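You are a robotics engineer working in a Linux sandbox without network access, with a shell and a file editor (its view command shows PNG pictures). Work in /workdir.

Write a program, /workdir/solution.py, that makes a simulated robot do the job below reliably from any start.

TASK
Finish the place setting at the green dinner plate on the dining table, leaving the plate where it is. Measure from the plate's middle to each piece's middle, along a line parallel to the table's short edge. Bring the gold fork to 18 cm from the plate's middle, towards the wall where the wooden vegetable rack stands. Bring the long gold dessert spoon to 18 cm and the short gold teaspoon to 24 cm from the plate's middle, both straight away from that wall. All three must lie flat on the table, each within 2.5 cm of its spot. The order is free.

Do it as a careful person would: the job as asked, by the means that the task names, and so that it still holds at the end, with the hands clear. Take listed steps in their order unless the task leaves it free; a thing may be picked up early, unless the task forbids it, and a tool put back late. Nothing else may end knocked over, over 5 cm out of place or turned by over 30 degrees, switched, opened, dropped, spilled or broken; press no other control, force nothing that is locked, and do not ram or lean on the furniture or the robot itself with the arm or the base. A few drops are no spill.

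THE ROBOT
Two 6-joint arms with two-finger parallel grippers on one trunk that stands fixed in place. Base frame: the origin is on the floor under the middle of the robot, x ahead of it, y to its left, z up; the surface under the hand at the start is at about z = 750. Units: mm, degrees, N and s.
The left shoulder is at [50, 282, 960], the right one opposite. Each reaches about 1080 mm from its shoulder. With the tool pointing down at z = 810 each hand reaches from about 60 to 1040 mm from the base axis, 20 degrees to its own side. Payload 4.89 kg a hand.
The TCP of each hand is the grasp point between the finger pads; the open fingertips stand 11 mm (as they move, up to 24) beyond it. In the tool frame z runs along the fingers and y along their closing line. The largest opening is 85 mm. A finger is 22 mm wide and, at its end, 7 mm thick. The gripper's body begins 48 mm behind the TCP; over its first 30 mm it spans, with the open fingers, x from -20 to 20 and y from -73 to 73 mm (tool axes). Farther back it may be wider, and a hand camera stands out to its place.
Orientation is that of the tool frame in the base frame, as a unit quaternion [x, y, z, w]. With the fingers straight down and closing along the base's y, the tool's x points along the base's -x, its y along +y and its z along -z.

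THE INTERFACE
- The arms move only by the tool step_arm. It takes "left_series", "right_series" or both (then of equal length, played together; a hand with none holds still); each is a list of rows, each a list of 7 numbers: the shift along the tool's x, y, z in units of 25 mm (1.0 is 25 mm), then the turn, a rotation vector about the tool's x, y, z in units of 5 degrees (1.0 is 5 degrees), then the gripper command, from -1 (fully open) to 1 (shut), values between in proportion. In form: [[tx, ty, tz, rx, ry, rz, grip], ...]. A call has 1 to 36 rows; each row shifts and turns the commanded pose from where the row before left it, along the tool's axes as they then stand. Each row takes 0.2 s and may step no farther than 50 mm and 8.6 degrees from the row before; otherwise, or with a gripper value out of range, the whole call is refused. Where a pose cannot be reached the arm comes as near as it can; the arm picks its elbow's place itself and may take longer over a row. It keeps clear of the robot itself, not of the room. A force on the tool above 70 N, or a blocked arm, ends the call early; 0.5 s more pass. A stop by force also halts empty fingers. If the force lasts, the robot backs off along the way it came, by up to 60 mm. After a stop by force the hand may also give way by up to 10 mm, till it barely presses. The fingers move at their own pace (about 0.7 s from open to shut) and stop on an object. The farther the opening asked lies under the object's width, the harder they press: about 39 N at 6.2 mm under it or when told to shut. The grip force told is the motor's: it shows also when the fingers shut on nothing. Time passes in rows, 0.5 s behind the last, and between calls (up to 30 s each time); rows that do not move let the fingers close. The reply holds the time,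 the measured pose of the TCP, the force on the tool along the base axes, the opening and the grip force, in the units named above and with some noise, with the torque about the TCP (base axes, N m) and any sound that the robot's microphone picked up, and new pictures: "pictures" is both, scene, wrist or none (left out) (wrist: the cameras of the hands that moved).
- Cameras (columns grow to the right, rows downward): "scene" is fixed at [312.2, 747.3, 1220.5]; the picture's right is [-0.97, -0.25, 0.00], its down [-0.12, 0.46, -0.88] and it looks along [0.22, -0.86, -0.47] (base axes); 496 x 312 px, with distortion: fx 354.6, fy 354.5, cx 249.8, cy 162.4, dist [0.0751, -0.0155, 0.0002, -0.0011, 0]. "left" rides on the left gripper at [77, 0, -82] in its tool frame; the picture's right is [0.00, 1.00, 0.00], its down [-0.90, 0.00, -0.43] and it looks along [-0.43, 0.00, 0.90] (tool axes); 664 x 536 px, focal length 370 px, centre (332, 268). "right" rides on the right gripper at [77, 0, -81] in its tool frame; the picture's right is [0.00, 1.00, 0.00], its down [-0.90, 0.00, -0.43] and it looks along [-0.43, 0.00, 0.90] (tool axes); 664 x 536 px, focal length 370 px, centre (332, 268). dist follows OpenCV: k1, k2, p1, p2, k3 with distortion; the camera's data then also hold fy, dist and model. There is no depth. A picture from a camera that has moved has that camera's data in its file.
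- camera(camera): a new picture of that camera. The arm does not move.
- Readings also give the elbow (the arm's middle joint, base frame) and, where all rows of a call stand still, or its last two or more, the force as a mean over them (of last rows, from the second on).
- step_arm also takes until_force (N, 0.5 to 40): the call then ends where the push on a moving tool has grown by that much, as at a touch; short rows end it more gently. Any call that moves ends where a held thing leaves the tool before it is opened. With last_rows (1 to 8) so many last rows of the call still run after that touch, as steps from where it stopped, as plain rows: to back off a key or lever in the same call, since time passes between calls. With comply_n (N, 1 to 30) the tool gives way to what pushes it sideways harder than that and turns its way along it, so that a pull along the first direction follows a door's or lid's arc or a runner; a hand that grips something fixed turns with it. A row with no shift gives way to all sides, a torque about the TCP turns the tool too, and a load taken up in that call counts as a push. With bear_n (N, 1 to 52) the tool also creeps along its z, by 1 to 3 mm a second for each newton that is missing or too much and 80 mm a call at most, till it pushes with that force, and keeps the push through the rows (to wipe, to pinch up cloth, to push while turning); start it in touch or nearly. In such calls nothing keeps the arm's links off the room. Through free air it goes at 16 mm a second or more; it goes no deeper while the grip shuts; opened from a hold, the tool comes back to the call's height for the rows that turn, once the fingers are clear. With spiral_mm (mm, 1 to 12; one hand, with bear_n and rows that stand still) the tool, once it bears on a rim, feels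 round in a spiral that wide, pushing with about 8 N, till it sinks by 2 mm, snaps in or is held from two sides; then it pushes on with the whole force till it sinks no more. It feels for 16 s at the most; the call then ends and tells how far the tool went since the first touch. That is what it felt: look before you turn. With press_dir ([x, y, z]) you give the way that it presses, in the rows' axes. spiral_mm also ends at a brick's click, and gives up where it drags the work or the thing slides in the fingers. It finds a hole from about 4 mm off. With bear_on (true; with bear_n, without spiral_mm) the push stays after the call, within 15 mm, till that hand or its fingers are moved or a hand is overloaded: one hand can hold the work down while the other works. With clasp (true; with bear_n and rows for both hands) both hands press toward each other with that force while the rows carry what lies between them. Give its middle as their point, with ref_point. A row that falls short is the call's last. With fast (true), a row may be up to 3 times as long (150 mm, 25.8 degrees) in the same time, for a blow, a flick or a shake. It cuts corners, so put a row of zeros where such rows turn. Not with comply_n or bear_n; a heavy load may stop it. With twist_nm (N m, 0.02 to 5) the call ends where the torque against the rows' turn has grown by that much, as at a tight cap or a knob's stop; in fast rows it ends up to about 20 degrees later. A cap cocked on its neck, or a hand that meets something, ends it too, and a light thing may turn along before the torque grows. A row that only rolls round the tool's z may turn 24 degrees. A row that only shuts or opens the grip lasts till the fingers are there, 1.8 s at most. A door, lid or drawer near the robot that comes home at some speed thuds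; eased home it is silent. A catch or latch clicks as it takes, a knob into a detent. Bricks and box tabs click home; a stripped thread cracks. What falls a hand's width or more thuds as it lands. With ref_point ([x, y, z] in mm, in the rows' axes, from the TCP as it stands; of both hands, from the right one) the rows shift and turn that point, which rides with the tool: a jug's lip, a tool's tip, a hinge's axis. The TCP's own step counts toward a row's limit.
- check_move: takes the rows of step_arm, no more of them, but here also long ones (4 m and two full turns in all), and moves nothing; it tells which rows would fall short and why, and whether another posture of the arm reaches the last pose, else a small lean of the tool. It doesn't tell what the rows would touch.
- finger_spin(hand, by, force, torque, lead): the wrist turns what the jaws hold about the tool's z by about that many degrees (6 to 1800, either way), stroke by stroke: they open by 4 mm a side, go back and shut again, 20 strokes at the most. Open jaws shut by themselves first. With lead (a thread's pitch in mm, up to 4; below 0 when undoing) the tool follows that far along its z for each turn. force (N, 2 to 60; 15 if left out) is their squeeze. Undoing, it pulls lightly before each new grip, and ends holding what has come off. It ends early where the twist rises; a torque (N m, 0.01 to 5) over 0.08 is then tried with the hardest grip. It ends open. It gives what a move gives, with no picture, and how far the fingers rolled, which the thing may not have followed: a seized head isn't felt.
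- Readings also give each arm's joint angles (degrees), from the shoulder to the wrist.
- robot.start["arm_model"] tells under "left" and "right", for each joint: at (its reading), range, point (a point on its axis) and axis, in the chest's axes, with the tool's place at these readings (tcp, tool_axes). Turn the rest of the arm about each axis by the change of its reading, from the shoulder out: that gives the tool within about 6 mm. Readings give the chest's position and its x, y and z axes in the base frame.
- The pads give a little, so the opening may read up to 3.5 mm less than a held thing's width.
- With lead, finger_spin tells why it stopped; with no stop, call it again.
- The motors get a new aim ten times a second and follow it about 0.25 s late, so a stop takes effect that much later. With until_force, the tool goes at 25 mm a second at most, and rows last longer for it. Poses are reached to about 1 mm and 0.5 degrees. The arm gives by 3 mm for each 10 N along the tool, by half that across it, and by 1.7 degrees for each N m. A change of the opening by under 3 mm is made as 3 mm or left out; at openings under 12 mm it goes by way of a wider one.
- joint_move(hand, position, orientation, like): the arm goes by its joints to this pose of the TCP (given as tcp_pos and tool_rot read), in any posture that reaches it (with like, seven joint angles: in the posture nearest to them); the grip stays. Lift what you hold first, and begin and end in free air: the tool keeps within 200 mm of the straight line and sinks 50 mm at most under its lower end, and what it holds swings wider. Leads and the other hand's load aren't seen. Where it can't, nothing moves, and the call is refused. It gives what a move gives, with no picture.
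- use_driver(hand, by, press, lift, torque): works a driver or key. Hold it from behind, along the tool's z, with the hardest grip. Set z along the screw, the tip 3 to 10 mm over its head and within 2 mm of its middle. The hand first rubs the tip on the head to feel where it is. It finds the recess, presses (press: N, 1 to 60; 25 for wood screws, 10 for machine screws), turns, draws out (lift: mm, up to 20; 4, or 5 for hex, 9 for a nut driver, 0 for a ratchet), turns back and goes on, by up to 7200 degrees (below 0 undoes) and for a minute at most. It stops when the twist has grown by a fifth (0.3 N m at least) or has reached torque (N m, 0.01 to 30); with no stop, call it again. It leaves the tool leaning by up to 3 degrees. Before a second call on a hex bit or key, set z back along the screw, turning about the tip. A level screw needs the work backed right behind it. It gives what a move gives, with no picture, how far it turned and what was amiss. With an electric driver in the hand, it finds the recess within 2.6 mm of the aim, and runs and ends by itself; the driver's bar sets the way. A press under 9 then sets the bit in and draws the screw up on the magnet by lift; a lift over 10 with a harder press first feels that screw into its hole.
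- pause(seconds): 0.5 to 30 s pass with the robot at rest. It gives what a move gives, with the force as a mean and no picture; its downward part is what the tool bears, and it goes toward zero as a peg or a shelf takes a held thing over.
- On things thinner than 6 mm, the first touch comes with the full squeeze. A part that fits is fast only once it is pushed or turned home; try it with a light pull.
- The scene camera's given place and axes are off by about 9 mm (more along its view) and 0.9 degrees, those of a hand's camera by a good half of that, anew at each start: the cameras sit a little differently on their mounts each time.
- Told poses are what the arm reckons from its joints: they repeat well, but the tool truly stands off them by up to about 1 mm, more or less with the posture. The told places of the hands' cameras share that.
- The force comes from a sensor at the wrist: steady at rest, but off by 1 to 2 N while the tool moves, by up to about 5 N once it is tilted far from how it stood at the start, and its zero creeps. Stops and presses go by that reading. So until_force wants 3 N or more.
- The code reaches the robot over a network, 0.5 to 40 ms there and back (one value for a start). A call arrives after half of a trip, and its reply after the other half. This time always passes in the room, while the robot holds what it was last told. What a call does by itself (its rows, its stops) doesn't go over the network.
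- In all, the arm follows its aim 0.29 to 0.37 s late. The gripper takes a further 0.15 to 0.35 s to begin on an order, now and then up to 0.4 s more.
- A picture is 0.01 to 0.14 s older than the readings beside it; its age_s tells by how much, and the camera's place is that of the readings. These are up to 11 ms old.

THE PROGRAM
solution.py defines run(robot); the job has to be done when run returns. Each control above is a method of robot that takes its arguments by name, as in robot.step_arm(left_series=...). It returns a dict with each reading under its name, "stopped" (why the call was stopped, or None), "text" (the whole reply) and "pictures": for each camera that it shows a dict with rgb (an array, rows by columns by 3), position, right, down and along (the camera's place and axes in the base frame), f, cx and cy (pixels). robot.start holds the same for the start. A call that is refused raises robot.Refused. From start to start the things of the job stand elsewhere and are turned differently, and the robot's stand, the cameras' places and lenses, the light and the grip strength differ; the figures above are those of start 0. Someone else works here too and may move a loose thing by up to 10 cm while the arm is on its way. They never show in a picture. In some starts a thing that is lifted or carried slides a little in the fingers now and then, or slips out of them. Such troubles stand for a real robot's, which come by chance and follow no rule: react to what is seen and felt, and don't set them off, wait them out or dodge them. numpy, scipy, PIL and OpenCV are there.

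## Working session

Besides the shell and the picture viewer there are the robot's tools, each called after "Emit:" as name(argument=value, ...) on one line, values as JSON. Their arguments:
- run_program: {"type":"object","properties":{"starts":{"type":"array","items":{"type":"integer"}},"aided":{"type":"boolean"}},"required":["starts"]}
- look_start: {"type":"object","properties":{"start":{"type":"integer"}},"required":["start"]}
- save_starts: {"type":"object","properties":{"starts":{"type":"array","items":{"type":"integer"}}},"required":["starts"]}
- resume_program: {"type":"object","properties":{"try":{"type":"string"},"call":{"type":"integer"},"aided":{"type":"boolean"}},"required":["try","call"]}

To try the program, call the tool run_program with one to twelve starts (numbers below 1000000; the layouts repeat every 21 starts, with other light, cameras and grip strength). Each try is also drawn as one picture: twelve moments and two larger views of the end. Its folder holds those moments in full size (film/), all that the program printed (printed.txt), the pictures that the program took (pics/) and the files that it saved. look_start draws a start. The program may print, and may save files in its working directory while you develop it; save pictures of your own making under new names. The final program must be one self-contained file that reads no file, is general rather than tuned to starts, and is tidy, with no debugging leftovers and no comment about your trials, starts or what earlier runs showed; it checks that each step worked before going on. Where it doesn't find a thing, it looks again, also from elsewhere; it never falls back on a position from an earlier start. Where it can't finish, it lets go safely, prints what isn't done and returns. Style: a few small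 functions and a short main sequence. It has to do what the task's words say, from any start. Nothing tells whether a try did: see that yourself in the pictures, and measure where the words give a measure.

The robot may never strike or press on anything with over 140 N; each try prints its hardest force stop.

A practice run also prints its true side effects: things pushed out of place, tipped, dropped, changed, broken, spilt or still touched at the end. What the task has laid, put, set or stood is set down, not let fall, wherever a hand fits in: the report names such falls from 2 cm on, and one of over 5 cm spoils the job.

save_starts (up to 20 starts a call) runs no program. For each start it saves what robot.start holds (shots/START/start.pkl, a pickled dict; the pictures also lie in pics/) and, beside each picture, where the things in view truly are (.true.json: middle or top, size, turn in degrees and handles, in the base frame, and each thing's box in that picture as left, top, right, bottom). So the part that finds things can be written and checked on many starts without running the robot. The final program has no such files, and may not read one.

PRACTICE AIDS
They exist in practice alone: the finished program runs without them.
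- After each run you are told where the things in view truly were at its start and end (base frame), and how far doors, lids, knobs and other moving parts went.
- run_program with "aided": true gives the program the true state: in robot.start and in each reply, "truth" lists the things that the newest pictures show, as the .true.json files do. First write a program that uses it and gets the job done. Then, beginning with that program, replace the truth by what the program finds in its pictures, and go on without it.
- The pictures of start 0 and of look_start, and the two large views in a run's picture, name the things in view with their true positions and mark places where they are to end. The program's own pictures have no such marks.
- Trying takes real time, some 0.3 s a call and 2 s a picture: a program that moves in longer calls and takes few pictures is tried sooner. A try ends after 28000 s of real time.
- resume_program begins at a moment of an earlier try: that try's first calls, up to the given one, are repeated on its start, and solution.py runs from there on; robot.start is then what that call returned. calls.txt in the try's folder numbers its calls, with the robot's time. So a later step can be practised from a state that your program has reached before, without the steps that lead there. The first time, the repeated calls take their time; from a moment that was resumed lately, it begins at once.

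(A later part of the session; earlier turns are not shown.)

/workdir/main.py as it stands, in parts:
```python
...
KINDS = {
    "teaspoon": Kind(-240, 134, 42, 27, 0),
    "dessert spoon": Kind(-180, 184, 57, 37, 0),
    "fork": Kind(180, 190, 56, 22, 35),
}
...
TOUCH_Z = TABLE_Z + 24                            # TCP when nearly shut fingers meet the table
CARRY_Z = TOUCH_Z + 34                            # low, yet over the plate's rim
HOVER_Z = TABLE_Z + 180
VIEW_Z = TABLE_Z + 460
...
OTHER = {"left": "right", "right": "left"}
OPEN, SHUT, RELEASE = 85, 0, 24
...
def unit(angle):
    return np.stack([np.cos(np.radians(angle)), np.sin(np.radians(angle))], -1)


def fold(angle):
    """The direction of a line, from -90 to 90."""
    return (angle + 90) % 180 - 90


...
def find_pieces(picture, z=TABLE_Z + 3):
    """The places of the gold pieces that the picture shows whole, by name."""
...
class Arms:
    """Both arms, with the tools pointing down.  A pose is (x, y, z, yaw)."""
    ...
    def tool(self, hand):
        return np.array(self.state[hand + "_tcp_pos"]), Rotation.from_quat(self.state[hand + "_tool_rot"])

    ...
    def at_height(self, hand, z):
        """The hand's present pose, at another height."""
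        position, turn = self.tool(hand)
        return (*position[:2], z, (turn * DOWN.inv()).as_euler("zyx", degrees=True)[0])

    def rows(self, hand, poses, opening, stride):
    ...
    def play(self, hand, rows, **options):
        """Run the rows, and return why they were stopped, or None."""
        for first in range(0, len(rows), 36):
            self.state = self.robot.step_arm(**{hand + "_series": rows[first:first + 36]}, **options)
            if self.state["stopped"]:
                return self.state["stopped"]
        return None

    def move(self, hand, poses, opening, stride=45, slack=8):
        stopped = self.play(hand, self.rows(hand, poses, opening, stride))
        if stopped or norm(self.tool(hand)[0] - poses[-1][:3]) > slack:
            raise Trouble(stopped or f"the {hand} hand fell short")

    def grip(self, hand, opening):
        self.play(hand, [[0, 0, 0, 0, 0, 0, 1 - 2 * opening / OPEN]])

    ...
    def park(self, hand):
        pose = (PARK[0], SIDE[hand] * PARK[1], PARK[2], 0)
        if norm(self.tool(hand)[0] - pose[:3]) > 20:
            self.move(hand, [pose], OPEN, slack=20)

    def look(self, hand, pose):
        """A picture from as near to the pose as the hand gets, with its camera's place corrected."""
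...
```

```bash
cd /workdir && for s in 1 3 12 15; do echo == $s; cut -c1-170 runs/008_start$s/log.txt; done
```

```text
== 1
['fork', 'dining table', 'dessert spoon', 'teaspoon']
0 25.7 dessert spoon shut (775.0, 2.3, 8.4, 22.5) (8.0, 785.0, 2) (8.0, 785.0, 2) None
1 45.4 dessert spoon soft (774.8, 2.8, 8.4, 18.6) (8.4, 785.0, 0) (8.4, 787.0, 0) None
2 66.3 dessert spoon press (774.9, 3.2, 8.4, 22.9) (8.0, 782.0, 4) (8.0, 785.0, 4) None
3 85.9 dessert spoon shut (774.8, 2.6, 8.4, 22.3) (8.4, 786.0, 1) (8.4, 787.0, 0) None
4 105.8 dessert spoon soft (774.7, 2.6, 8.4, 18.6) (8.4, 785.0, 0) (8.4, 786.0, 4) None
5 126.8 dessert spoon press (774.7, 6.6, 8.4, 22.5) (8.4, 784.0, 0) (8.0, 785.0, 3) None
6 146.8 dessert spoon shut (774.8, 2.3, 8.4, 22.8) (8.4, 785.0, 0) (8.0, 784.0, 10) None
7 163.8 dessert spoon soft (775.0, 3.8, 8.4, 18.5) (8.4, 786.0, 0) (8.4, 786.0, 4) None
8 181.8 dessert spoon press (774.9, 5.9, 8.4, 22.9) (0.0, 753.0, 0) (0.0, 753.0, 0) lift
9 196.9 dessert spoon shut (774.7, 3.0, 8.0, 22.5) (8.0, 786.0, 0) (8.0, 785.0, 6) None
10 216.8 dessert spoon soft (774.8, 2.9, 8.0, 19.0) (8.0, 786.0, 1) (8.0, 786.0, 2) None
11 237.7 dessert spoon press (775.1, 7.0, 8.0, 22.8) (8.0, 784.0, 1) (8.0, 786.0, 0) None
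12 265.1 teaspoon shut (774.6, 2.4, 8.4, 23.0) (8.4, 786.0, 0) (8.0, 787.0, 5) None
13 284.9 teaspoon soft (774.7, 2.8, 8.4, 18.7) (8.4, 786.0, 0) (8.4, 786.0, 0) None
14 302.0 teaspoon press (774.8, 7.2, 8.4, 22.9) (0.0, 753.0, 0) (0.0, 753.0, 0) lift
15 317.4 teaspoon shut (774.9, 2.4, 8.4, 22.4) (8.4, 786.0, 0) (8.0, 786.0, 4) None
16 337.1 teaspoon soft (774.8, 2.9, 8.4, 17.9) (8.4, 786.0, 0) (8.4, 787.0, 0) None
17 358.4 teaspoon press (774.8, 5.6, 8.4, 22.7) (8.4, 784.0, 0) (8.4, 787.0, 0) None
18 377.9 teaspoon shut (774.8, 2.8, 8.4, 22.9) (8.0, 786.0, 5) (8.0, 786.0, 4) None
19 397.5 teaspoon soft (774.7, 2.8, 8.4, 19.7) (8.4, 786.0, 0) (8.4, 786.0, 5) None
20 418.1 teaspoon press (774.7, 5.0, 8.4, 22.6) (8.4, 785.0, 0) (8.4, 786.0, 1) None
21 437.5 teaspoon shut (774.9, 2.7, 8.4, 22.7) (8.4, 786.0, 0) (8.4, 786.0, 1) None
22 457.4 teaspoon soft (774.7, 2.7, 8.4, 18.3) (8.4, 786.0, 0) (8.4, 786.0, 3) None
23 478.2 teaspoon press (774.8, 7.0, 8.4, 22.5) (8.4, 784.0, 0) (8.4, 787.0, 0) None
== 3
['fork', 'dining table', 'dessert spoon', 'teaspoon']
0 25.7 dessert spoon shut (773.9, 2.4, 8.0, 38.4) (8.0, 787.0, 0) (8.0, 788.0, 0) None
1 45.8 dessert spoon soft (774.1, 2.0, 8.4, 29.6) (8.4, 786.0, 0) (8.4, 788.0, 0) None
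2 66.1 dessert spoon press (774.1, 5.4, 8.0, 38.9) (8.0, 785.0, 0) (8.0, 787.0, 0) None
3 86.1 dessert spoon shut (774.0, 2.4, 8.4, 38.9) (8.4, 787.0, 0) (8.4, 787.0, 0) None
4 106.3 dessert spoon soft (774.1, 2.7, 8.0, 28.5) (8.0, 787.0, 0) (8.0, 787.0, 0) None
5 127.3 dessert spoon press (774.0, 6.1, 8.4, 39.1) (8.4, 785.0, 0) (8.4, 788.0, 0) None
6 146.8 dessert spoon shut (774.0, 2.3, 8.0, 38.8) (8.0, 787.0, 0) (8.0, 787.0, 0) None
7 166.2 dessert spoon soft (774.2, 2.6, 8.4, 29.6) (8.4, 787.0, 1) (8.4, 787.0, 0) None
8 187.0 dessert spoon press (774.1, 4.1, 8.4, 38.7) (8.4, 785.0, 0) (8.4, 787.0, 0) None
9 206.8 dessert spoon shut (774.1, 2.2, 8.0, 39.1) (8.0, 787.0, 0) (8.0, 787.0, 1) None
10 226.8 dessert spoon soft (773.9, 3.4, 8.4, 29.4) (8.4, 787.0, 0) (8.4, 787.0, 1) None
11 247.5 dessert spoon press (774.0, 6.2, 8.0, 39.2) (8.0, 785.0, 0) (8.0, 787.0, 0) None
12 274.6 teaspoon shut (774.1, 3.0, 8.4, 39.1) (8.4, 787.0, 0) (8.4, 787.0, 0) None
13 294.3 teaspoon soft (774.0, 2.4, 8.4, 28.0) (8.4, 787.0, 1) (8.4, 787.0, 0) None
14 314.9 teaspoon press (774.2, 4.6, 8.4, 38.6) (8.4, 785.0, 0) (8.4, 788.0, 1) None
15 334.1 teaspoon shut (774.2, 2.0, 8.4, 38.5) (8.4, 787.0, 0) (8.4, 788.0, 0) None
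16 353.5 teaspoon soft (774.0, 2.6, 8.4, 28.3) (8.4, 787.0, 0) (8.4, 787.0, 0) None
17 374.5 teaspoon press (774.0, 5.7, 8.4, 38.8) (8.4, 785.0, 0) (8.4, 787.0, 0) None
18 393.8 teaspoon shut (774.1, 2.1, 8.4, 38.5) (8.4, 787.0, 0) (8.4, 787.0, 1) None
19 413.1 teaspoon soft (774.0, 3.4, 8.4, 27.9) (8.4, 786.0, 1) (8.4, 787.0, 0) None
20 433.3 teaspoon press (774.1, 5.9, 8.4, 39.0) (8.4, 785.0, 0) (8.4, 787.0, 0) None
21 452.5 teaspoon shut (774.1, 2.3, 8.4, 38.5) (8.4, 786.0, 1) (8.4, 788.0, 0) None
22 471.6 teaspoon soft (774.1, 3.0, 8.4, 27.3) (8.4, 786.0, 1) (8.4, 787.0, 0) None
23 492.0 teaspoon press (774.0, 6.5, 8.4, 38.6) (8.4, 785.0, 0) (8.4, 788.0, 0) None
== 12
['fork', 'dining table', 'dessert spoon', 'teaspoon']
0 25.2 dessert spoon shut (774.3, 2.5, 8.0, 27.2) (8.0, 786.0, 0) (8.0, 786.0, 0) None
1 41.4 dessert spoon soft (774.3, 2.9, 8.0, 20.7) (0.0, 753.0, 0) (0.0, 753.0, 0) lift
2 56.4 dessert spoon press (774.4, 4.5, 8.3, 27.8) (8.3, 785.0, 0) (8.0, 786.0, 2) None
3 76.2 dessert spoon shut (774.3, 2.6, 8.0, 27.5) (8.0, 786.0, 0) (8.0, 786.0, 2) None
4 95.3 dessert spoon soft (774.2, 2.8, 8.0, 20.7) (8.0, 786.0, 0) (8.0, 787.0, 0) None
5 115.8 dessert spoon press (774.5, 4.8, 8.0, 27.3) (8.0, 785.0, 0) (8.0, 785.0, 4) None
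6 131.2 dessert spoon shut (774.5, 2.8, 8.0, 28.0) (0.0, 753.0, 0) (0.0, 753.0, 0) lift
7 146.1 dessert spoon soft (774.4, 3.0, 8.3, 20.8) (8.3, 786.0, 1) (8.0, 787.0, 1) None
8 166.2 dessert spoon press (774.3, 5.0, 8.0, 28.0) (8.0, 785.0, 0) (8.0, 787.0, 0) None
9 186.0 dessert spoon shut (774.4, 2.4, 8.0, 27.8) (8.0, 786.0, 1) (8.0, 787.0, 0) None
10 205.6 dessert spoon soft (774.2, 2.5, 8.0, 20.6) (8.0, 786.0, 0) (8.0, 787.0, 1) None
11 226.4 dessert spoon press (774.6, 6.3, 8.0, 27.1) (8.0, 785.0, 0) (8.0, 785.0, 4) None
12 252.8 teaspoon shut (774.3, 2.8, 8.3, 27.6) (8.3, 786.0, 0) (8.3, 787.0, 1) None
13 271.8 teaspoon soft (774.2, 7.8, 8.3, 19.9) (8.3, 786.0, 1) (8.3, 787.0, 0) None
14 292.3 teaspoon press (774.4, 6.8, 8.3, 28.2) (8.3, 784.0, 0) (8.3, 787.0, 0) None
15 307.8 teaspoon shut (774.4, 2.6, 8.3, 27.7) (0.0, 753.0, 0) (0.0, 753.0, 0) lift
16 322.4 teaspoon soft (774.2, 3.1, 8.3, 20.2) (8.3, 787.0, 0) (8.0, 787.0, 3) None
17 342.9 teaspoon press (774.3, 3.7, 8.3, 27.4) (8.3, 785.0, 0) (8.3, 787.0, 3) None
18 362.0 teaspoon shut (774.3, 2.9, 8.3, 27.6) (8.3, 787.0, 0) (8.3, 787.0, 0) None
19 381.5 teaspoon soft (774.3, 3.6, 8.3, 19.3) (8.3, 787.0, 0) (8.3, 786.0, 0) None
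20 401.4 teaspoon press (774.5, 9.4, 8.3, 28.1) (8.3, 784.0, 1) (8.3, 787.0, 0) None
21 420.5 teaspoon shut (774.6, 3.7, 8.3, 27.9) (8.3, 785.0, 0) (8.3, 787.0, 4) None
22 440.0 teaspoon soft (774.4, 3.4, 8.3, 20.4) (8.3, 786.0, 0) (8.3, 787.0, 2) None
23 460.0 teaspoon press (774.4, 6.5, 8.3, 27.9) (8.3, 785.0, 0) (8.3, 787.0, 0) None
== 15
['fork', 'dining table', 'dessert spoon', 'teaspoon']
0 25.4 dessert spoon shut (774.3, 2.4, 8.2, 36.7) (8.2, 786.0, 0) (8.2, 786.0, 2) None
1 44.8 dessert spoon soft (774.4, 3.1, 8.2, 27.3) (8.2, 786.0, 0) (8.2, 786.0, 2) None
2 65.5 dessert spoon press (774.1, 6.5, 8.2, 36.9) (8.2, 785.0, 0) (8.2, 786.0, 2) None
3 85.3 dessert spoon shut (774.5, 2.3, 8.2, 36.4) (8.2, 786.0, 0) (8.2, 785.0, 3) None
4 105.4 dessert spoon soft (774.5, 3.0, 8.2, 28.6) (8.2, 786.0, 0) (8.2, 787.0, 0) None
5 126.0 dessert spoon press (774.3, 5.9, 8.2, 36.4) (8.2, 784.0, 0) (8.2, 787.0, 2) None
6 146.1 dessert spoon shut (774.4, 2.6, 8.2, 36.7) (8.2, 787.0, 0) (8.2, 785.0, 3) None
7 166.3 dessert spoon soft (774.5, 2.7, 8.6, 28.3) (8.6, 786.0, 0) (8.2, 785.0, 4) None
8 186.8 dessert spoon press (774.3, 6.6, 8.2, 36.6) (8.2, 785.0, 0) (8.2, 786.0, 2) None
9 206.9 dessert spoon shut (774.5, 2.7, 8.2, 36.9) (8.2, 785.0, 2) (8.2, 786.0, 2) None
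10 226.8 dessert spoon soft (774.1, 2.9, 8.6, 29.0) (8.6, 787.0, 0) (8.6, 787.0, 0) None
11 245.6 dessert spoon press (774.5, 5.5, 8.2, 36.7) (8.2, 783.0, 4) (0.0, 752.0, 177) carry
12 268.3 teaspoon shut (774.3, 2.3, 8.6, 37.3) (8.6, 786.0, 1) (8.6, 787.0, 1) None
13 288.4 teaspoon soft (774.6, 3.2, 8.6, 26.9) (8.6, 786.0, 1) (8.6, 787.0, 3) None
14 309.1 teaspoon press (774.6, 5.8, 8.6, 36.6) (8.6, 784.0, 0) (8.2, 787.0, 3) None
15 328.8 teaspoon shut (774.3, 3.0, 8.6, 36.4) (8.6, 786.0, 0) (8.6, 787.0, 0) None
16 348.6 teaspoon soft (774.4, 3.1, 8.6, 27.1) (8.6, 786.0, 1) (8.6, 787.0, 0) None
17 369.3 teaspoon press (774.1, 6.9, 8.6, 36.9) (8.6, 785.0, 0) (8.2, 787.0, 7) None
18 386.8 teaspoon shut (774.2, 3.0, 8.6, 36.7) (8.6, 786.0, 3) (0.0, 753.0, 0) carry
19 401.6 teaspoon soft (774.1, 3.4, 8.6, 27.6) (8.6, 786.0, 0) (8.6, 788.0, 0) None
20 422.5 teaspoon press (774.3, 7.8, 8.6, 36.5) (8.6, 785.0, 0) (8.6, 787.0, 0) None
21 442.1 teaspoon shut (774.3, 2.2, 8.6, 37.0) (8.6, 786.0, 1) (8.6, 787.0, 0) None
22 462.0 teaspoon soft (774.4, 2.7, 8.6, 27.0) (8.6, 786.0, 0) (8.6, 788.0, 0) None
23 482.7 teaspoon press (774.4, 6.1, 8.6, 36.7) (8.6, 785.0, 0) (8.6, 787.0, 0) None
```

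```bash
cd /workdir && cat > dev/exp_prof.py <<'EOF'


# ---- experiment: height profile of the pieces
def run(robot):
    arms=Arms(robot); log=open('log.txt','w')
    def T(name): return next(t for t in arms.state['truth'] if t['name']==name)
    for hand,name in (('right','teaspoon'),('right','dessert spoon'),('left','fork')):
        arms.park(OTHER[hand])
        p=arms.look(hand,(330,0,VIEW_Z,0))
        pl=find_pieces(p)[name]
        p=arms.look(hand,(*pl.middle,HOVER_Z,fold(pl.angle)))
        pl=find_pieces(p)[name]; yaw=fold(pl.angle)
        print(name,pl,T(name),file=log)
        L=KINDS[name].length/2
        for off in [None]+list(np.arange(-L+5,L,15)):
            xy=pl.middle+(off*unit(pl.angle) if off is not None else 35*unit(pl.angle+90))
            arms.move(hand,[(*xy,TOUCH_Z+14,yaw)],0,stride=25)
            r=arms.play(hand,arms.rows(hand,[(*xy,TOUCH_Z-4,yaw)],0,0.6),until_force=3)
            s=arms.state
            print(name,off,s[hand+'_tcp_pos'][2],s[hand+'_wrist_force'][2],T(name)['tilt'],T(name)['centre'],file=log,flush=True)
            arms.move(hand,[(*xy,TOUCH_Z+14,yaw)],0,stride=25)
        # side view
        arms.move(hand,[(*pl.middle,HOVER_Z,yaw)],OPEN)
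        q=pl.middle+ 60*unit(yaw+90)
        arms.look(hand,(*(pl.middle-20*unit(yaw+90)),TOUCH_Z+12,fold(yaw+90))) if False else None
EOF
cat main.py dev/exp_prof.py > solution.py
```

```text
(no output)
```

Emit:
run_program(starts=[3], aided=true)

```text
start 3: the program crashed; ended at 182 s after 83 calls; force stops 0; side effects: none; picture: runs/009_start3/film.png
truly, at the start (base frame, mm): fork middle [610.0, 280.0, 752.0], turned 105.0 degrees; dining table top [1000.0, -30.0, 750.0], turned 90.0 degrees; dessert spoon middle [348.0, 303.0, 753.0], turned -110.0 degrees; teaspoon middle [352.0, 26.0, 753.0], turned 115.0 degrees; dinner plate middle [656.0, -44.0, 762.0], turned 90.0 degrees; pot of basil middle [1000.0, 280.0, 875.0], turned 110.0 degrees
truly, at the end (base frame, mm): fork middle [610.0, 280.0, 752.0], turned 105.0 degrees; dining table top [1000.0, -30.0, 750.0], turned 90.0 degrees; dessert spoon middle [348.0, 303.0, 753.0], turned -110.0 degrees; teaspoon middle [352.0, 26.0, 753.0], turned 115.0 degrees
Traceback (most recent call last):
  File "solution.py", line 507, in run
    pl=find_pieces(p)[name]
       ~~~~~~~~~~~~~~^^^^^^
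KeyError: 'fork'
```

```bash
cd /workdir && cut -c1-250 runs/009_start3/log.txt; ls runs/009_start3/pics
```

```text
teaspoon Place(middle=array([349.,  25.]), angle=205) {'name': 'teaspoon', 'centre': [352.0, 26.0, 753.0], 'size': [27.0, 134.0, 7.0], 'yaw': 115.0, 'tilt': 0, 'foot_top_z': [750.0, 757.0]}
teaspoon None 773.8 0.7 0 [352.0, 26.0, 753.0]
teaspoon -62.0 777.3 0.1 0 [352.0, 26.0, 753.0]
teaspoon -47.0 777.9 0.4 0 [352.0, 26.0, 753.0]
teaspoon -32.0 777.8 0.0 0 [352.0, 26.0, 753.0]
teaspoon -17.0 777.8 0.4 0 [352.0, 26.0, 753.0]
teaspoon -2.0 777.6 0.6 0 [352.0, 26.0, 753.0]
teaspoon 13.0 777.9 0.0 0 [352.0, 26.0, 753.0]
teaspoon 28.0 780.8 0.3 0 [352.0, 26.0, 753.0]
teaspoon 43.0 780.5 -0.1 0 [352.0, 26.0, 753.0]
teaspoon 58.0 780.7 0.4 0 [352.0, 26.0, 753.0]
dessert spoon Place(middle=array([349., 303.]), angle=340) {'name': 'dessert spoon', 'centre': [348.0, 303.0, 753.0], 'size': [37.0, 184.0, 7.0], 'yaw': -110.0, 'tilt': 0, 'foot_top_z': [750.0, 757.0]}
dessert spoon None 773.3 0.4 0 [348.0, 303.0, 753.0]
dessert spoon -87.0 777.6 0.3 0 [347.0, 303.0, 753.0]
dessert spoon -72.0 777.6 0.5 0 [347.0, 303.0, 753.0]
dessert spoon -57.0 777.7 0.2 0 [347.0, 303.0, 753.0]
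dessert spoon -42.0 777.6 0.5 0 [347.0, 303.0, 753.0]
dessert spoon -27.0 777.7 0.1 0 [347.0, 303.0, 753.0]
dessert spoon -12.0 777.5 0.9 0 [347.0, 303.0, 753.0]
dessert spoon 3.0 777.7 0.8 0 [348.0, 303.0, 753.0]
dessert spoon 18.0 777.6 1.0 0 [348.0, 303.0, 753.0]
dessert spoon 33.0 780.4 0.6 0 [348.0, 303.0, 753.0]
dessert spoon 48.0 780.7 -0.2 0 [348.0, 303.0, 753.0]
dessert spoon 63.0 780.6 0.5 0 [348.0, 303.0, 753.0]
dessert spoon 78.0 780.7 0.7 0 [348.0, 303.0, 753.0]
000_left.json
000_left.png
000_right.json
000_right.png
000_scene.json
000_scene.png
004_right.json
004_right.png
007_right.json
007_right.png
051_right.json
051_right.png
055_right.json
055_right.png
109_left.json
109_left.png
```

```bash
cd /workdir && cat > dev/exp_slip2.py <<'EOF'


# ---- experiment: squeeze against slip rate and how hard the piece is thrown
def run(robot):
    import json
    arms=Arms(robot); log=open('log.txt','w')
    def T(name): return next(t for t in arms.state['truth'] if t['name']==name)
    res=Counter()
    for hand,name in (('right','teaspoon'),('right','dessert spoon'),('left','fork')):
        arms.park(OTHER[hand])
        arms.look(hand,(330 if name!='fork' else 500,0 if name!='fork' else 200,VIEW_Z,0))
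        t=T(name); hx,hy=t['centre'][:2]; hyaw=fold(t['yaw']+90)
        arms.look(hand,(hx,hy,HOVER_Z,hyaw))
        for i in range(24):
            variant=['shut','soft'][i%2]; g=7.5 if variant=='soft' else 0
            t=T(name); x,y=t['centre'][:2]; yaw=fold(t['yaw']+90); tilt0=t['tilt']
            try:
                arms.move(hand,[(x,y,TOUCH_Z+12,yaw)],32,stride=25)
                arms.play(hand,arms.rows(hand,[(x,y,TOUCH_Z+4,yaw),],32,4)+arms.rows(hand,[arms.at_height(hand,arms.tool(hand)[0][2]-12)],32,1),until_force=4)
                arms.grip(hand,g)
                s=arms.state; a=(s[hand+'_tcp_pos'][2],s[hand+'_wrist_force'][2],s[hand+'_grip_width'],s[hand+'_grip_force'])
                r=arms.play(hand,arms.rows(hand,[(x,y,CARRY_Z,yaw)],g,12))
                out='lift' if r else None
                if not r:
                    r=arms.play(hand,arms.rows(hand,[(hx+40,hy,CARRY_Z,hyaw+10),(hx-20,hy,CARRY_Z,hyaw-10)]*2+[(hx,hy,CARRY_Z,hyaw)],g,24))
                    out='carry' if r else None
                held=T(name)
                x2,y2,_,yaw2=arms.at_height(hand,0)
                if not r:
                    r=arms.play(hand,arms.rows(hand,[(x2,y2,TOUCH_Z+1.5,yaw2)],g,6))
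                    out='down' if r else None
                arms.grip(hand,24)
                arms.move(hand,[(x2,y2,TOUCH_Z+20,yaw2)],24,stride=30)
            except Trouble as e:
                print('trouble',e); break
            u=T(name)
            flip=abs(u['tilt']-tilt0)>60
            print(json.dumps(dict(i=i,name=name,variant=variant,grip=a,out=out,held_tilt=held['tilt'],tilt0=tilt0,tilt=u['tilt'],flip=flip,d=[u['centre'][0]-x,u['centre'][1]-y],dyaw=fold(u['yaw']+90-yaw))),file=log,flush=True)
            res[variant,out,flip]+=1
            if flip: arms.look(hand,(*u['centre'][:2],HOVER_Z,fold(u['yaw']+90)))
        arms.move(hand,[arms.at_height(hand,HOVER_Z)],24)
    print(dict(res))
EOF
cat main.py dev/exp_slip2.py > solution.py
```

```text
(no output)
```

Emit:
run_program(starts=[0,1,2,4,6,12,13,15], aided=true)

```text
start 0: the program ran to its end; ended at 1062 s after 592 calls; force stops 0; side effects: none; picture: runs/010_start0/film.png
truly, at the start (base frame, mm): fork middle [560.0, 230.0, 752.0], turned 105.0 degrees; dessert spoon middle [312.0, 239.0, 753.0], turned -110.0 degrees; teaspoon middle [352.0, -34.0, 753.0], turned 115.0 degrees; pot of basil middle [950.0, 230.0, 875.0], turned 110.0 degrees; dinner plate middle [585.0, -99.0, 762.0], turned 90.0 degrees; orange middle [918.0, -1.0, 799.0], turned 130.0 degrees; mixing bowl middle [950.0, -30.0, 791.0], turned 90.0 degrees
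truly, at the end (base frame, mm): fork middle [560.0, 230.0, 752.0], turned 105.0 degrees; dining table top [950.0, -80.0, 750.0], turned 90.0 degrees; dessert spoon middle [311.0, 239.0, 753.0], turned -111.0 degrees; teaspoon middle [352.0, -34.0, 753.0], turned 115.0 degrees; dinner plate middle [585.0, -99.0, 762.0], turned 90.0 degrees; pot of basil middle [950.0, 230.0, 875.0], turned 110.0 degrees; orange middle [918.0, -1.0, 799.0], turned 130.0 degrees
{('shut', None, False): 35, ('soft', None, False): 36, ('shut', 'carry', False): 1}

start 1: the program ran to its end; ended at 1045 s after 582 calls; force stops 0; side effects: none; picture: runs/010_start1/film.png
truly, at the start (base frame, mm): fork middle [560.0, 230.0, 752.0], turned 105.0 degrees; dessert spoon middle [314.0, 229.0, 753.0], turned -110.0 degrees; teaspoon middle [281.0, 76.0, 753.0], turned 115.0 degrees; dinner plate middle [500.0, -113.0, 762.0], turned 90.0 degrees; orange middle [918.0, -1.0, 799.0], turned 130.0 degrees; apple middle [981.0, -56.0, 798.0], turned 90.0 degrees; mixing bowl middle [950.0, -30.0, 791.0], turned 90.0 degrees
truly, at the end (base frame, mm): fork middle [563.0, 229.0, 752.0], turned 105.0 degrees; dining table top [950.0, -80.0, 750.0], turned 90.0 degrees; dessert spoon middle [313.0, 228.0, 753.0], turned -110.0 degrees; teaspoon middle [281.0, 76.0, 753.0], turned 115.0 degrees; dinner plate middle [500.0, -113.0, 762.0], turned 90.0 degrees; pot of basil middle [950.0, 230.0, 875.0], turned 110.0 degrees; orange middle [918.0, -1.0, 799.0], turned 130.0 degrees
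{('shut', None, False): 32, ('soft', None, False): 34, ('shut', 'lift', False): 3, ('soft', 'lift', False): 2, ('shut', 'carry', False): 1}

start 2: the program ran to its end; ended at 1023 s after 586 calls; force stops 0; side effects: none; picture: runs/010_start2/film.png
truly, at the start (base frame, mm): fork middle [560.0, 230.0, 752.0], turned 105.0 degrees; dining table top [950.0, -80.0, 750.0], turned 90.0 degrees; dessert spoon middle [313.0, 268.0, 753.0], turned -110.0 degrees; teaspoon middle [293.0, -124.0, 753.0], turned 115.0 degrees; dinner plate middle [532.0, -48.0, 762.0], turned 90.0 degrees; orange middle [918.0, -1.0, 799.0], turned 130.0 degrees; mixing bowl middle [950.0, -30.0, 791.0], turned 90.0 degrees; pot of basil middle [950.0, 230.0, 875.0], turned 110.0 degrees; apple middle [981.0, -57.0, 798.0], turned 90.0 degrees
truly, at the end (base frame, mm): fork middle [560.0, 230.0, 752.0], turned 104.0 degrees; dining table top [950.0, -80.0, 750.0], turned 90.0 degrees; dessert spoon middle [311.0, 266.0, 753.0], turned -109.0 degrees; teaspoon middle [294.0, -124.0, 753.0], turned 115.0 degrees; dinner plate middle [532.0, -48.0, 762.0], turned 90.0 degrees; pot of basil middle [950.0, 230.0, 875.0], turned 110.0 degrees; orange middle [918.0, -1.0, 799.0], turned 130.0 degrees
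{('shut', None, False): 31, ('soft', None, False): 35, ('shut', 'down', False): 1, ('shut', 'carry', False): 2, ('shut', 'lift', False): 2, ('soft', 'carry', False): 1}

start 4: the program ran to its end; ended at 983 s after 579 calls; force stops 1, the hardest at 70 N; side effects: none; picture: runs/010_start4/film.png
truly, at the start (base frame, mm): fork middle [510.0, 230.0, 752.0], turned 105.0 degrees; dessert spoon middle [265.0, 178.0, 753.0], turned -110.0 degrees; teaspoon middle [237.0, 73.0, 753.0], turned 115.0 degrees; dinner plate middle [539.0, -122.0, 762.0], turned 90.0 degrees; pot of basil middle [900.0, 230.0, 875.0], turned 110.0 degrees; orange middle [868.0, -1.0, 799.0], turned 130.0 degrees
truly, at the end (base frame, mm): fork middle [511.0, 230.0, 752.0], turned 105.0 degrees; dining table top [900.0, -80.0, 750.0], turned 90.0 degrees; dessert spoon middle [264.0, 178.0, 753.0], turned -111.0 degrees; teaspoon middle [226.0, 81.0, 753.0], turned 107.0 degrees; dinner plate middle [539.0, -122.0, 762.0], turned 90.0 degrees; pot of basil middle [900.0, 230.0, 875.0], turned 110.0 degrees; orange middle [868.0, -1.0, 799.0], turned 130.0 degrees
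{('shut', None, False): 28, ('soft', None, False): 36, ('shut', 'lift', False): 6, ('shut', 'carry', False): 2}

start 6: the program ran to its end; ended at 1018 s after 583 calls; force stops 1, the hardest at 192 N; side effects: none; picture: runs/010_start6/film.png
truly, at the start (base frame, mm): fork middle [510.0, 330.0, 752.0], turned 105.0 degrees; dining table top [900.0, 20.0, 750.0], turned 90.0 degrees; dessert spoon middle [300.0, 300.0, 753.0], turned -110.0 degrees; teaspoon middle [262.0, 189.0, 753.0], turned 115.0 degrees; dinner plate middle [620.0, 47.0, 762.0], turned 90.0 degrees; pot of basil middle [900.0, 330.0, 875.0], turned 110.0 degrees; orange middle [868.0, 99.0, 799.0], turned 130.0 degrees; mixing bowl middle [900.0, 70.0, 791.0], turned 90.0 degrees
truly, at the end (base frame, mm): fork middle [512.0, 331.0, 752.0], turned 105.0 degrees; dessert spoon middle [300.0, 298.0, 753.0], turned -110.0 degrees; teaspoon middle [262.0, 189.0, 753.0], turned 115.0 degrees; dinner plate middle [620.0, 47.0, 762.0], turned 90.0 degrees; pot of basil middle [900.0, 330.0, 875.0], turned 110.0 degrees; orange middle [868.0, 99.0, 799.0], turned 130.0 degrees
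{('shut', None, False): 30, ('soft', None, False): 35, ('shut', 'carry', False): 2, ('soft', 'down', False): 1, ('shut', 'lift', False): 4}

start 12: the program ran to its end; ended at 1024 s after 589 calls; force stops 0; side effects: none; picture: runs/010_start12/film.png
truly, at the start (base frame, mm): fork middle [560.0, 230.0, 752.0], turned 105.0 degrees; dining table top [950.0, -80.0, 750.0], turned 90.0 degrees; dessert spoon middle [310.0, 228.0, 753.0], turned -110.0 degrees; teaspoon middle [292.0, -74.0, 753.0], turned 115.0 degrees; dinner plate middle [577.0, -110.0, 762.0], turned 90.0 degrees; pot of basil middle [950.0, 230.0, 875.0], turned 110.0 degrees; orange middle [918.0, -1.0, 799.0], turned 130.0 degrees
truly, at the end (base frame, mm): fork middle [576.0, 232.0, 752.0], turned 106.0 degrees; dining table top [950.0, -80.0, 750.0], turned 90.0 degrees; dessert spoon middle [309.0, 227.0, 753.0], turned -109.0 degrees; teaspoon middle [291.0, -74.0, 753.0], turned 115.0 degrees; dinner plate middle [577.0, -110.0, 762.0], turned 90.0 degrees; pot of basil middle [950.0, 230.0, 875.0], turned 110.0 degrees; orange middle [918.0, -1.0, 799.0], turned 130.0 degrees
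{('shut', None, False): 31, ('soft', None, False): 36, ('shut', 'carry', False): 2, ('shut', 'down', False): 2, ('shut', 'lift', False): 1}

start 13: the program ran to its end; ended at 1043 s after 582 calls; force stops 1, the hardest at 70 N; side effects: none; picture: runs/010_start13/film.png
truly, at the start (base frame, mm): fork middle [510.0, 230.0, 752.0], turned 105.0 degrees; dining table top [900.0, -80.0, 750.0], turned 90.0 degrees; dessert spoon middle [261.0, 160.0, 753.0], turned -110.0 degrees; teaspoon middle [263.0, -15.0, 753.0], turned 115.0 degrees; dinner plate middle [566.0, -60.0, 762.0], turned 90.0 degrees; pot of basil middle [900.0, 230.0, 875.0], turned 110.0 degrees; orange middle [868.0, -1.0, 799.0], turned 130.0 degrees; mixing bowl middle [900.0, -30.0, 791.0], turned 90.0 degrees; apple middle [931.0, -57.0, 798.0], turned 90.0 degrees
truly, at the end (base frame, mm): fork middle [512.0, 232.0, 752.0], turned 105.0 degrees; dining table top [900.0, -80.0, 750.0], turned 90.0 degrees; dessert spoon middle [249.0, 164.0, 753.0], turned -109.0 degrees; teaspoon middle [263.0, -15.0, 753.0], turned 115.0 degrees; dinner plate middle [566.0, -60.0, 762.0], turned 90.0 degrees; pot of basil middle [900.0, 230.0, 875.0], turned 110.0 degrees; orange middle [868.0, -1.0, 799.0], turned 130.0 degrees
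{('shut', 'lift', False): 4, ('soft', None, False): 35, ('shut', None, False): 30, ('shut', 'carry', False): 2, ('soft', 'carry', False): 1}

start 15: the program ran to its end; ended at 1051 s after 589 calls; force stops 0; side effects: none; picture: runs/010_start15/film.png
truly, at the start (base frame, mm): fork middle [560.0, 280.0, 752.0], turned 105.0 degrees; dessert spoon middle [303.0, 157.0, 753.0], turned -110.0 degrees; teaspoon middle [279.0, -9.0, 753.0], turned 115.0 degrees; dinner plate middle [601.0, -11.0, 762.0], turned 90.0 degrees; orange middle [918.0, 49.0, 799.0], turned 130.0 degrees; apple middle [981.0, -7.0, 798.0], turned 90.0 degrees; mixing bowl middle [950.0, 20.0, 791.0], turned 90.0 degrees; pot of basil middle [950.0, 280.0, 875.0], turned 110.0 degrees
truly, at the end (base frame, mm): fork middle [560.0, 280.0, 752.0], turned 104.0 degrees; dining table top [950.0, -30.0, 750.0], turned 90.0 degrees; dessert spoon middle [303.0, 156.0, 753.0], turned -110.0 degrees; teaspoon middle [282.0, -8.0, 753.0], turned 115.0 degrees; dinner plate middle [601.0, -11.0, 762.0], turned 90.0 degrees; pot of basil middle [950.0, 280.0, 875.0], turned 110.0 degrees; orange middle [918.0, 49.0, 799.0], turned 130.0 degrees
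{('shut', None, False): 34, ('soft', None, False): 36, ('shut', 'lift', False): 2}
```

```bash
cd /workdir && for s in 6 4 13; do echo == $s; head -3 runs/010_start$s/calls.txt | cut -c1-250; grep -n -i "70 N\|force above\|blocked\|overload" runs/010_start$s/calls.txt | cut -c1-300 | head; done; grep -c . runs/010_start6/calls.txt; grep -v '"out": null' runs/010_start6/log.txt | cut -c1-260;  python - <<'EOF'
import json,glob
import numpy as np
for s in (4,6,13):
    for l in open(f'/workdir/runs/010_start{s}/log.txt'):
        d=json.loads(l)
        if d['grip'][1]>9 or d['grip'][1]<0.5 or not 7.5<d['grip'][2]<11 or d['grip'][0]>775.5: print(s,l.strip())
EOF
```

```text
== 6
1 3.1 s step_arm
2 5.1 s step_arm
3 6.2 s step_arm
== 4
1 2.9 s step_arm
2 5.8 s step_arm
3 6.8 s step_arm
== 13
1 2.9 s step_arm
2 5.8 s step_arm
3 6.9 s step_arm
583
{"i": 12, "name": "teaspoon", "variant": "shut", "grip": [774.2, 2.8, 8.6, 40.5], "out": "carry", "held_tilt": 0, "tilt0": 0, "tilt": 0, "flip": false, "d": [12.0, 13.0], "dyaw": -10.0}
{"i": 7, "name": "dessert spoon", "variant": "soft", "grip": [774.2, 3.2, 8.2, 28.6], "out": "down", "held_tilt": 5, "tilt0": 0, "tilt": 0, "flip": false, "d": [-2.0, 12.0], "dyaw": 3.0}
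{"i": 22, "name": "dessert spoon", "variant": "shut", "grip": [774.1, 2.7, 8.2, 41.0], "out": "carry", "held_tilt": 0, "tilt0": 0, "tilt": 0, "flip": false, "d": [-29.0, 13.0], "dyaw": 2.0}
{"i": 4, "name": "fork", "variant": "shut", "grip": [774.2, 3.0, 8.2, 40.8], "out": "lift", "held_tilt": 0, "tilt0": 0, "tilt": 0, "flip": false, "d": [1.0, 1.0], "dyaw": 0.0}
{"i": 12, "name": "fork", "variant": "shut", "grip": [774.3, 2.9, 8.2, 40.4], "out": "lift", "held_tilt": 0, "tilt0": 0, "tilt": 0, "flip": false, "d": [1.0, 0.0], "dyaw": 1.0}
{"i": 14, "name": "fork", "variant": "shut", "grip": [774.3, 2.8, 8.2, 40.7], "out": "lift", "held_tilt": 0, "tilt0": 0, "tilt": 0, "flip": false, "d": [5.0, 2.0], "dyaw": 0.0}
{"i": 16, "name": "fork", "variant": "shut", "grip": [774.1, 2.6, 8.2, 40.7], "out": "lift", "held_tilt": 0, "tilt0": 0, "tilt": 0, "flip": false, "d": [1.0, 0.0], "dyaw": 0.0}
13 {"i": 0, "name": "fork", "variant": "shut", "grip": [774.3, 2.3, 0.0, 19.7], "out": null, "held_tilt": 0, "tilt0": 0, "tilt": 0, "flip": false, "d": [-47.0, -59.0], "dyaw": -1.0}
```

```bash
cd /workdir && cat > dev/stoplog.py <<'EOF'


_SL=open('calls_log.txt','w')
def _wrap2():
    p0=Arms.play
    def play(self,hand,rows,**o):
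        r=p0(self,hand,rows,**o); s=self.state
        print('t',s['time'],hand,len(rows),s[hand+'_tcp_pos'],'F',s[hand+'_wrist_force'],'w',s[hand+'_grip_width'],s[hand+'_grip_force'],'|',(r or ''),'|',[l for l in s['text'].splitlines() if 'sound' in l.lower()],file=_SL,flush=True)
        return r
    Arms.play=play
_wrap2()
EOF
cat main.py dev/exp_slip2.py dev/stoplog.py > solution.py
```

```text
(no output)
```

Emit:
run_program(starts=[6,4,13], aided=true)

```text
start 6: the program ran to its end; ended at 1031 s after 589 calls; force stops 0; side effects: none; picture: runs/011_start6/film.png
truly, at the start (base frame, mm): fork middle [510.0, 330.0, 752.0], turned 105.0 degrees; dining table top [900.0, 20.0, 750.0], turned 90.0 degrees; dessert spoon middle [300.0, 300.0, 753.0], turned -110.0 degrees; teaspoon middle [262.0, 189.0, 753.0], turned 115.0 degrees; dinner plate middle [620.0, 47.0, 762.0], turned 90.0 degrees; pot of basil middle [900.0, 330.0, 875.0], turned 110.0 degrees; orange middle [868.0, 99.0, 799.0], turned 130.0 degrees; mixing bowl middle [900.0, 70.0, 791.0], turned 90.0 degrees
truly, at the end (base frame, mm): fork middle [511.0, 330.0, 752.0], turned 105.0 degrees; dessert spoon middle [299.0, 300.0, 753.0], turned -110.0 degrees; teaspoon middle [262.0, 190.0, 753.0], turned 115.0 degrees; dinner plate middle [620.0, 47.0, 762.0], turned 90.0 degrees; pot of basil middle [900.0, 330.0, 875.0], turned 110.0 degrees; orange middle [868.0, 99.0, 799.0], turned 130.0 degrees
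{('shut', None, False): 33, ('soft', None, False): 36, ('shut', 'carry', False): 2, ('shut', 'lift', False): 1}

start 4: the program ran to its end; ended at 995 s after 585 calls; force stops 0; side effects: none; picture: runs/011_start4/film.png
truly, at the start (base frame, mm): fork middle [510.0, 230.0, 752.0], turned 105.0 degrees; dessert spoon middle [265.0, 178.0, 753.0], turned -110.0 degrees; teaspoon middle [237.0, 73.0, 753.0], turned 115.0 degrees; dinner plate middle [539.0, -122.0, 762.0], turned 90.0 degrees; pot of basil middle [900.0, 230.0, 875.0], turned 110.0 degrees; orange middle [868.0, -1.0, 799.0], turned 130.0 degrees
truly, at the end (base frame, mm): fork middle [510.0, 229.0, 752.0], turned 105.0 degrees; dining table top [900.0, -80.0, 750.0], turned 90.0 degrees; dessert spoon middle [259.0, 179.0, 753.0], turned -109.0 degrees; teaspoon middle [239.0, 73.0, 753.0], turned 116.0 degrees; dinner plate middle [539.0, -122.0, 762.0], turned 90.0 degrees; pot of basil middle [900.0, 230.0, 875.0], turned 110.0 degrees; orange middle [868.0, -1.0, 799.0], turned 130.0 degrees
{('shut', None, False): 29, ('soft', None, False): 36, ('shut', 'carry', False): 4, ('shut', 'down', False): 1, ('shut', 'lift', False): 2}

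start 13: the program ran to its end; ended at 1040 s after 582 calls; force stops 0; side effects: teaspoon tipped; picture: runs/011_start13/film.png
truly, at the start (base frame, mm): fork middle [510.0, 230.0, 752.0], turned 105.0 degrees; dining table top [900.0, -80.0, 750.0], turned 90.0 degrees; dessert spoon middle [261.0, 160.0, 753.0], turned -110.0 degrees; teaspoon middle [263.0, -15.0, 753.0], turned 115.0 degrees; dinner plate middle [566.0, -60.0, 762.0], turned 90.0 degrees; pot of basil middle [900.0, 230.0, 875.0], turned 110.0 degrees; orange middle [868.0, -1.0, 799.0], turned 130.0 degrees; mixing bowl middle [900.0, -30.0, 791.0], turned 90.0 degrees; apple middle [931.0, -57.0, 798.0], turned 90.0 degrees
truly, at the end (base frame, mm): fork middle [509.0, 234.0, 752.0], turned 108.0 degrees; dining table top [900.0, -80.0, 750.0], turned 90.0 degrees; dessert spoon middle [259.0, 169.0, 753.0], turned -114.0 degrees; teaspoon middle [262.0, -15.0, 753.0], turned -65.0 degrees; dinner plate middle [566.0, -60.0, 762.0], turned 90.0 degrees; pot of basil middle [900.0, 230.0, 875.0], turned 110.0 degrees; orange middle [868.0, -1.0, 799.0], turned 130.0 degrees
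{('shut', None, False): 29, ('soft', None, False): 34, ('shut', 'lift', False): 3, ('soft', 'lift', False): 1, ('soft', 'carry', False): 1, ('shut', 'carry', True): 1, ('shut', 'carry', False): 3}
```

```bash
cd /workdir && python - <<'EOF'
import json
for s in (6,4,13):
    calls=[l.split() for l in open(f'runs/010_start{s}/calls.txt')]
    t=[float(c[1]) for c in calls]
    recs=[json.loads(l) for l in open(f'runs/010_start{s}/log.txt')]
    print('==',s,len(calls), set(' '.join(c[3:]) for c in calls))
    # print durations in sequence, split heuristically
    d=[round(b-a,1) for a,b in zip([0]+t,t)]
    line=''
    for i,x in enumerate(d):
        line+=f'{x} '
    import re
    # walk the structure
    k=0; last=None
    for r in recs:
        if r['name']!=last:
            n={'teaspoon':5,'dessert spoon':5,'fork':6}[r['name']]
            k+=n; last=r['name']
        n={None:8,'down':8,'carry':7,'lift':6}[r['out']]
        if r['out']: print(k+1,r['name'],r['i'],r['variant'],r['out'],d[k:k+n])
        k+=n
    print(k, d[5:13], d[13:21])
EOF
cat runs/010_start6/printed.txt | head
```

```text
== 6 583 {'step_arm'}
102 teaspoon 12 shut carry [1.4, 2.5, 1.5, 1.2, 2.8, 1.4, 0.8]
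258 dessert spoon 7 soft down [1.5, 2.8, 1.6, 1.3, 3.2, 2.1, 1.6, 0.9]
378 dessert spoon 22 shut carry [1.5, 2.7, 1.7, 1.2, 2.0, 1.2, 0.8]
431 fork 4 shut lift [1.5, 2.5, 1.4, 1.6, 1.4, 0.8]
493 fork 12 shut lift [1.5, 2.5, 1.4, 1.2, 1.2, 0.9]
507 fork 14 shut lift [1.4, 2.5, 1.5, 1.5, 1.2, 0.8]
521 fork 16 shut lift [1.5, 2.6, 1.4, 1.3, 1.2, 0.8]
582 [2.0, 2.4, 1.5, 1.2, 3.3, 1.8, 1.5, 0.8] [1.5, 2.8, 1.4, 1.3, 3.2, 1.9, 1.2, 0.9]
== 4 579 {'step_arm'}
22 teaspoon 2 shut lift [1.4, 2.7, 1.4, 1.2, 1.2, 0.8]
84 teaspoon 10 shut lift [1.4, 2.6, 1.4, 1.3, 1.2, 0.8]
114 teaspoon 14 shut lift [1.4, 2.6, 1.4, 1.4, 1.2, 0.8]
176 teaspoon 22 shut lift [1.4, 2.6, 1.4, 1.2, 1.3, 0.8]
275 dessert spoon 10 shut carry [1.4, 2.5, 1.4, 1.2, 2.6, 1.5, 0.8]
354 dessert spoon 20 shut lift [1.4, 2.8, 1.4, 1.4, 1.2, 0.8]
390 fork 0 shut lift [2.1, 2.7, 1.4, 1.2, 1.4, 0.8]
500 fork 14 shut carry [1.4, 2.8, 1.2, 1.2, 1.4, 1.2, 0.8]
578 [2.0, 2.6, 1.6, 1.2, 3.2, 1.8, 1.2, 0.8] [1.5, 2.7, 1.8, 1.2, 3.2, 1.8, 1.2, 0.8]
== 13 582 {'step_arm'}
6 teaspoon 0 shut lift [2.0, 2.9, 1.4, 1.2, 1.5, 0.8]
52 teaspoon 6 shut carry [1.5, 2.7, 1.5, 1.3, 1.4, 1.5, 0.9]
67 teaspoon 8 shut carry [1.5, 2.8, 1.2, 1.3, 2.7, 1.4, 0.9]
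122 teaspoon 15 soft carry [1.6, 2.6, 2.2, 1.2, 2.7, 1.2, 0.9]
214 dessert spoon 2 shut lift [1.5, 3.0, 1.5, 1.2, 1.3, 0.9]
372 dessert spoon 22 shut lift [1.6, 2.7, 1.2, 1.6, 1.5, 0.8]
520 fork 16 shut lift [1.5, 2.3, 1.5, 1.3, 1.5, 0.9]
581 [2.0, 2.9, 1.4, 1.2, 1.5, 0.8, 1.6, 2.5] [1.5, 1.2, 3.3, 1.9, 1.3, 0.8, 1.6, 2.8]
{('shut', None, False): 30, ('soft', None, False): 35, ('shut', 'carry', False): 2, ('soft', 'down', False): 1, ('shut', 'lift', False): 4}
```

```bash
cd /workdir && cat > solution.py <<'EOF'
def run(robot):
    print(robot.start['stopped']); print(robot.start['text'][:1500])
EOF
```

```text
(no output)
```

Emit:
resume_program(try="runs/010_start6", call=434, aided=true)

```text
start 6: the program ran to its end; ended at 766 s after 0 calls; force stops 1, the hardest at 192 N; side effects: none; picture: runs/012_start6/film.png
truly, at the start (base frame, mm): fork middle [510.0, 330.0, 752.0], turned 105.0 degrees; dining table top [900.0, 20.0, 750.0], turned 90.0 degrees; dessert spoon middle [300.0, 300.0, 753.0], turned -110.0 degrees; teaspoon middle [262.0, 189.0, 753.0], turned 115.0 degrees; dinner plate middle [620.0, 47.0, 762.0], turned 90.0 degrees; pot of basil middle [900.0, 330.0, 875.0], turned 110.0 degrees; orange middle [868.0, 99.0, 799.0], turned 130.0 degrees; mixing bowl middle [900.0, 70.0, 791.0], turned 90.0 degrees
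truly, at the end (base frame, mm): fork middle [511.0, 331.0, 752.0], turned 105.0 degrees; dessert spoon middle [300.0, 298.0, 753.0], turned -110.0 degrees; teaspoon middle [262.0, 189.0, 753.0], turned 115.0 degrees; dinner plate middle [620.0, 47.0, 762.0], turned 90.0 degrees; pot of basil middle [900.0, 330.0, 875.0], turned 110.0 degrees; chair middle [600.0, 451.0, 439.0], turned 3.0 degrees; orange middle [868.0, 99.0, 799.0], turned 130.0 degrees
stopped in row 3 (left hand): the held thing left the tool; the commanded pose is now the measured one
time: 766.1
left_tcp_pos: [509.5, 330.6, 807.6]
left_tool_rot: [-0.134, 0.991, 0.0, 0.002]
left_wrist_force: [0.7, 0.0, 0.5]
left_moment: [-0.02, 0.07, -0.04]
left_grip_width: 0.0
left_grip_force: 32.4
left_joint angles: [-5.7, 15.3, 0.0, 129.6, 145.1, 90.0, 9.7]
left_elbow: [172.0, 424.0, 1370.2]
right_tcp_pos: [396.4, -319.1, 1381.0]
right_tool_rot: [0.002, 1.0, -0.001, 0.002]
right_wrist_force: [0.0, 0.4, 0.1]
right_moment: [-0.05, -0.02, 0.0]
right_grip_width: 85.0
right_grip_force: 0.0
right_joint angles: [-5.7, -11.1, 0.0, 62.3, 51.4, 90.1, -5.5]
right_elbow: [-20.0, -405.1, 1377.0]
left joints allow a turn about the tool's z of: [180.0, -160.0]
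chest position: [0.0, -0.0, 960.0]
chest axes: [[1.0, 0.0, 0.0001], [0.0, 1.0, 0.0], [-0.0001, 0.0, 1.0]]
stops so far: 1, the hardest at 192 N
stopped in row 3 (left hand): the held thing left the tool; the commanded pose is now the measured one
```

```bash
cd /workdir && cat > solution.py <<'EOF'
def run(robot):
    s=robot.start
    print(s['stopped']); print([l for l in s['text'].splitlines() if any(k in l for k in ('right_tcp','right_wrist','right_grip','stops','sound','left_tcp','left_wrist','left_grip'))])
EOF
```

```text
(no output)
```

Emit:
resume_program(try="runs/010_start6", call=263, aided=true)

```text
start 6: the program ran to its end; ended at 464 s after 0 calls; force stops 1, the hardest at 192 N; side effects: spoon is still touched; picture: runs/013_start6/film.png
truly, at the start (base frame, mm): fork middle [510.0, 330.0, 752.0], turned 105.0 degrees; dining table top [900.0, 20.0, 750.0], turned 90.0 degrees; dessert spoon middle [300.0, 300.0, 753.0], turned -110.0 degrees; teaspoon middle [262.0, 189.0, 753.0], turned 115.0 degrees; dinner plate middle [620.0, 47.0, 762.0], turned 90.0 degrees; pot of basil middle [900.0, 330.0, 875.0], turned 110.0 degrees; orange middle [868.0, 99.0, 799.0], turned 130.0 degrees; mixing bowl middle [900.0, 70.0, 791.0], turned 90.0 degrees
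truly, at the end (base frame, mm): fork middle [510.0, 330.0, 752.0], turned 105.0 degrees; dessert spoon middle [296.0, 306.0, 753.0], turned -111.0 degrees; teaspoon middle [262.0, 189.0, 753.0], turned 115.0 degrees; dinner plate middle [620.0, 47.0, 762.0], turned 90.0 degrees
stopped in row 6 (right hand): the force on the tool passed its limit at 192 N (the readings are from after the stop); the commanded pose is now the measured one
['left_tcp_pos: [399.6, 319.2, 1380.5]', 'left_wrist_force: [0.0, -0.6, -0.4]', 'left_grip_width: 85.0', 'left_grip_force: 0.1', 'right_tcp_pos: [300.2, 299.2, 778.1]', 'right_wrist_force: [0.0, -1.9, 5.6]', 'right_grip_width: 8.2', 'right_grip_force: 0.0', 'stops so far: 1, the hardest at 192 N']
```

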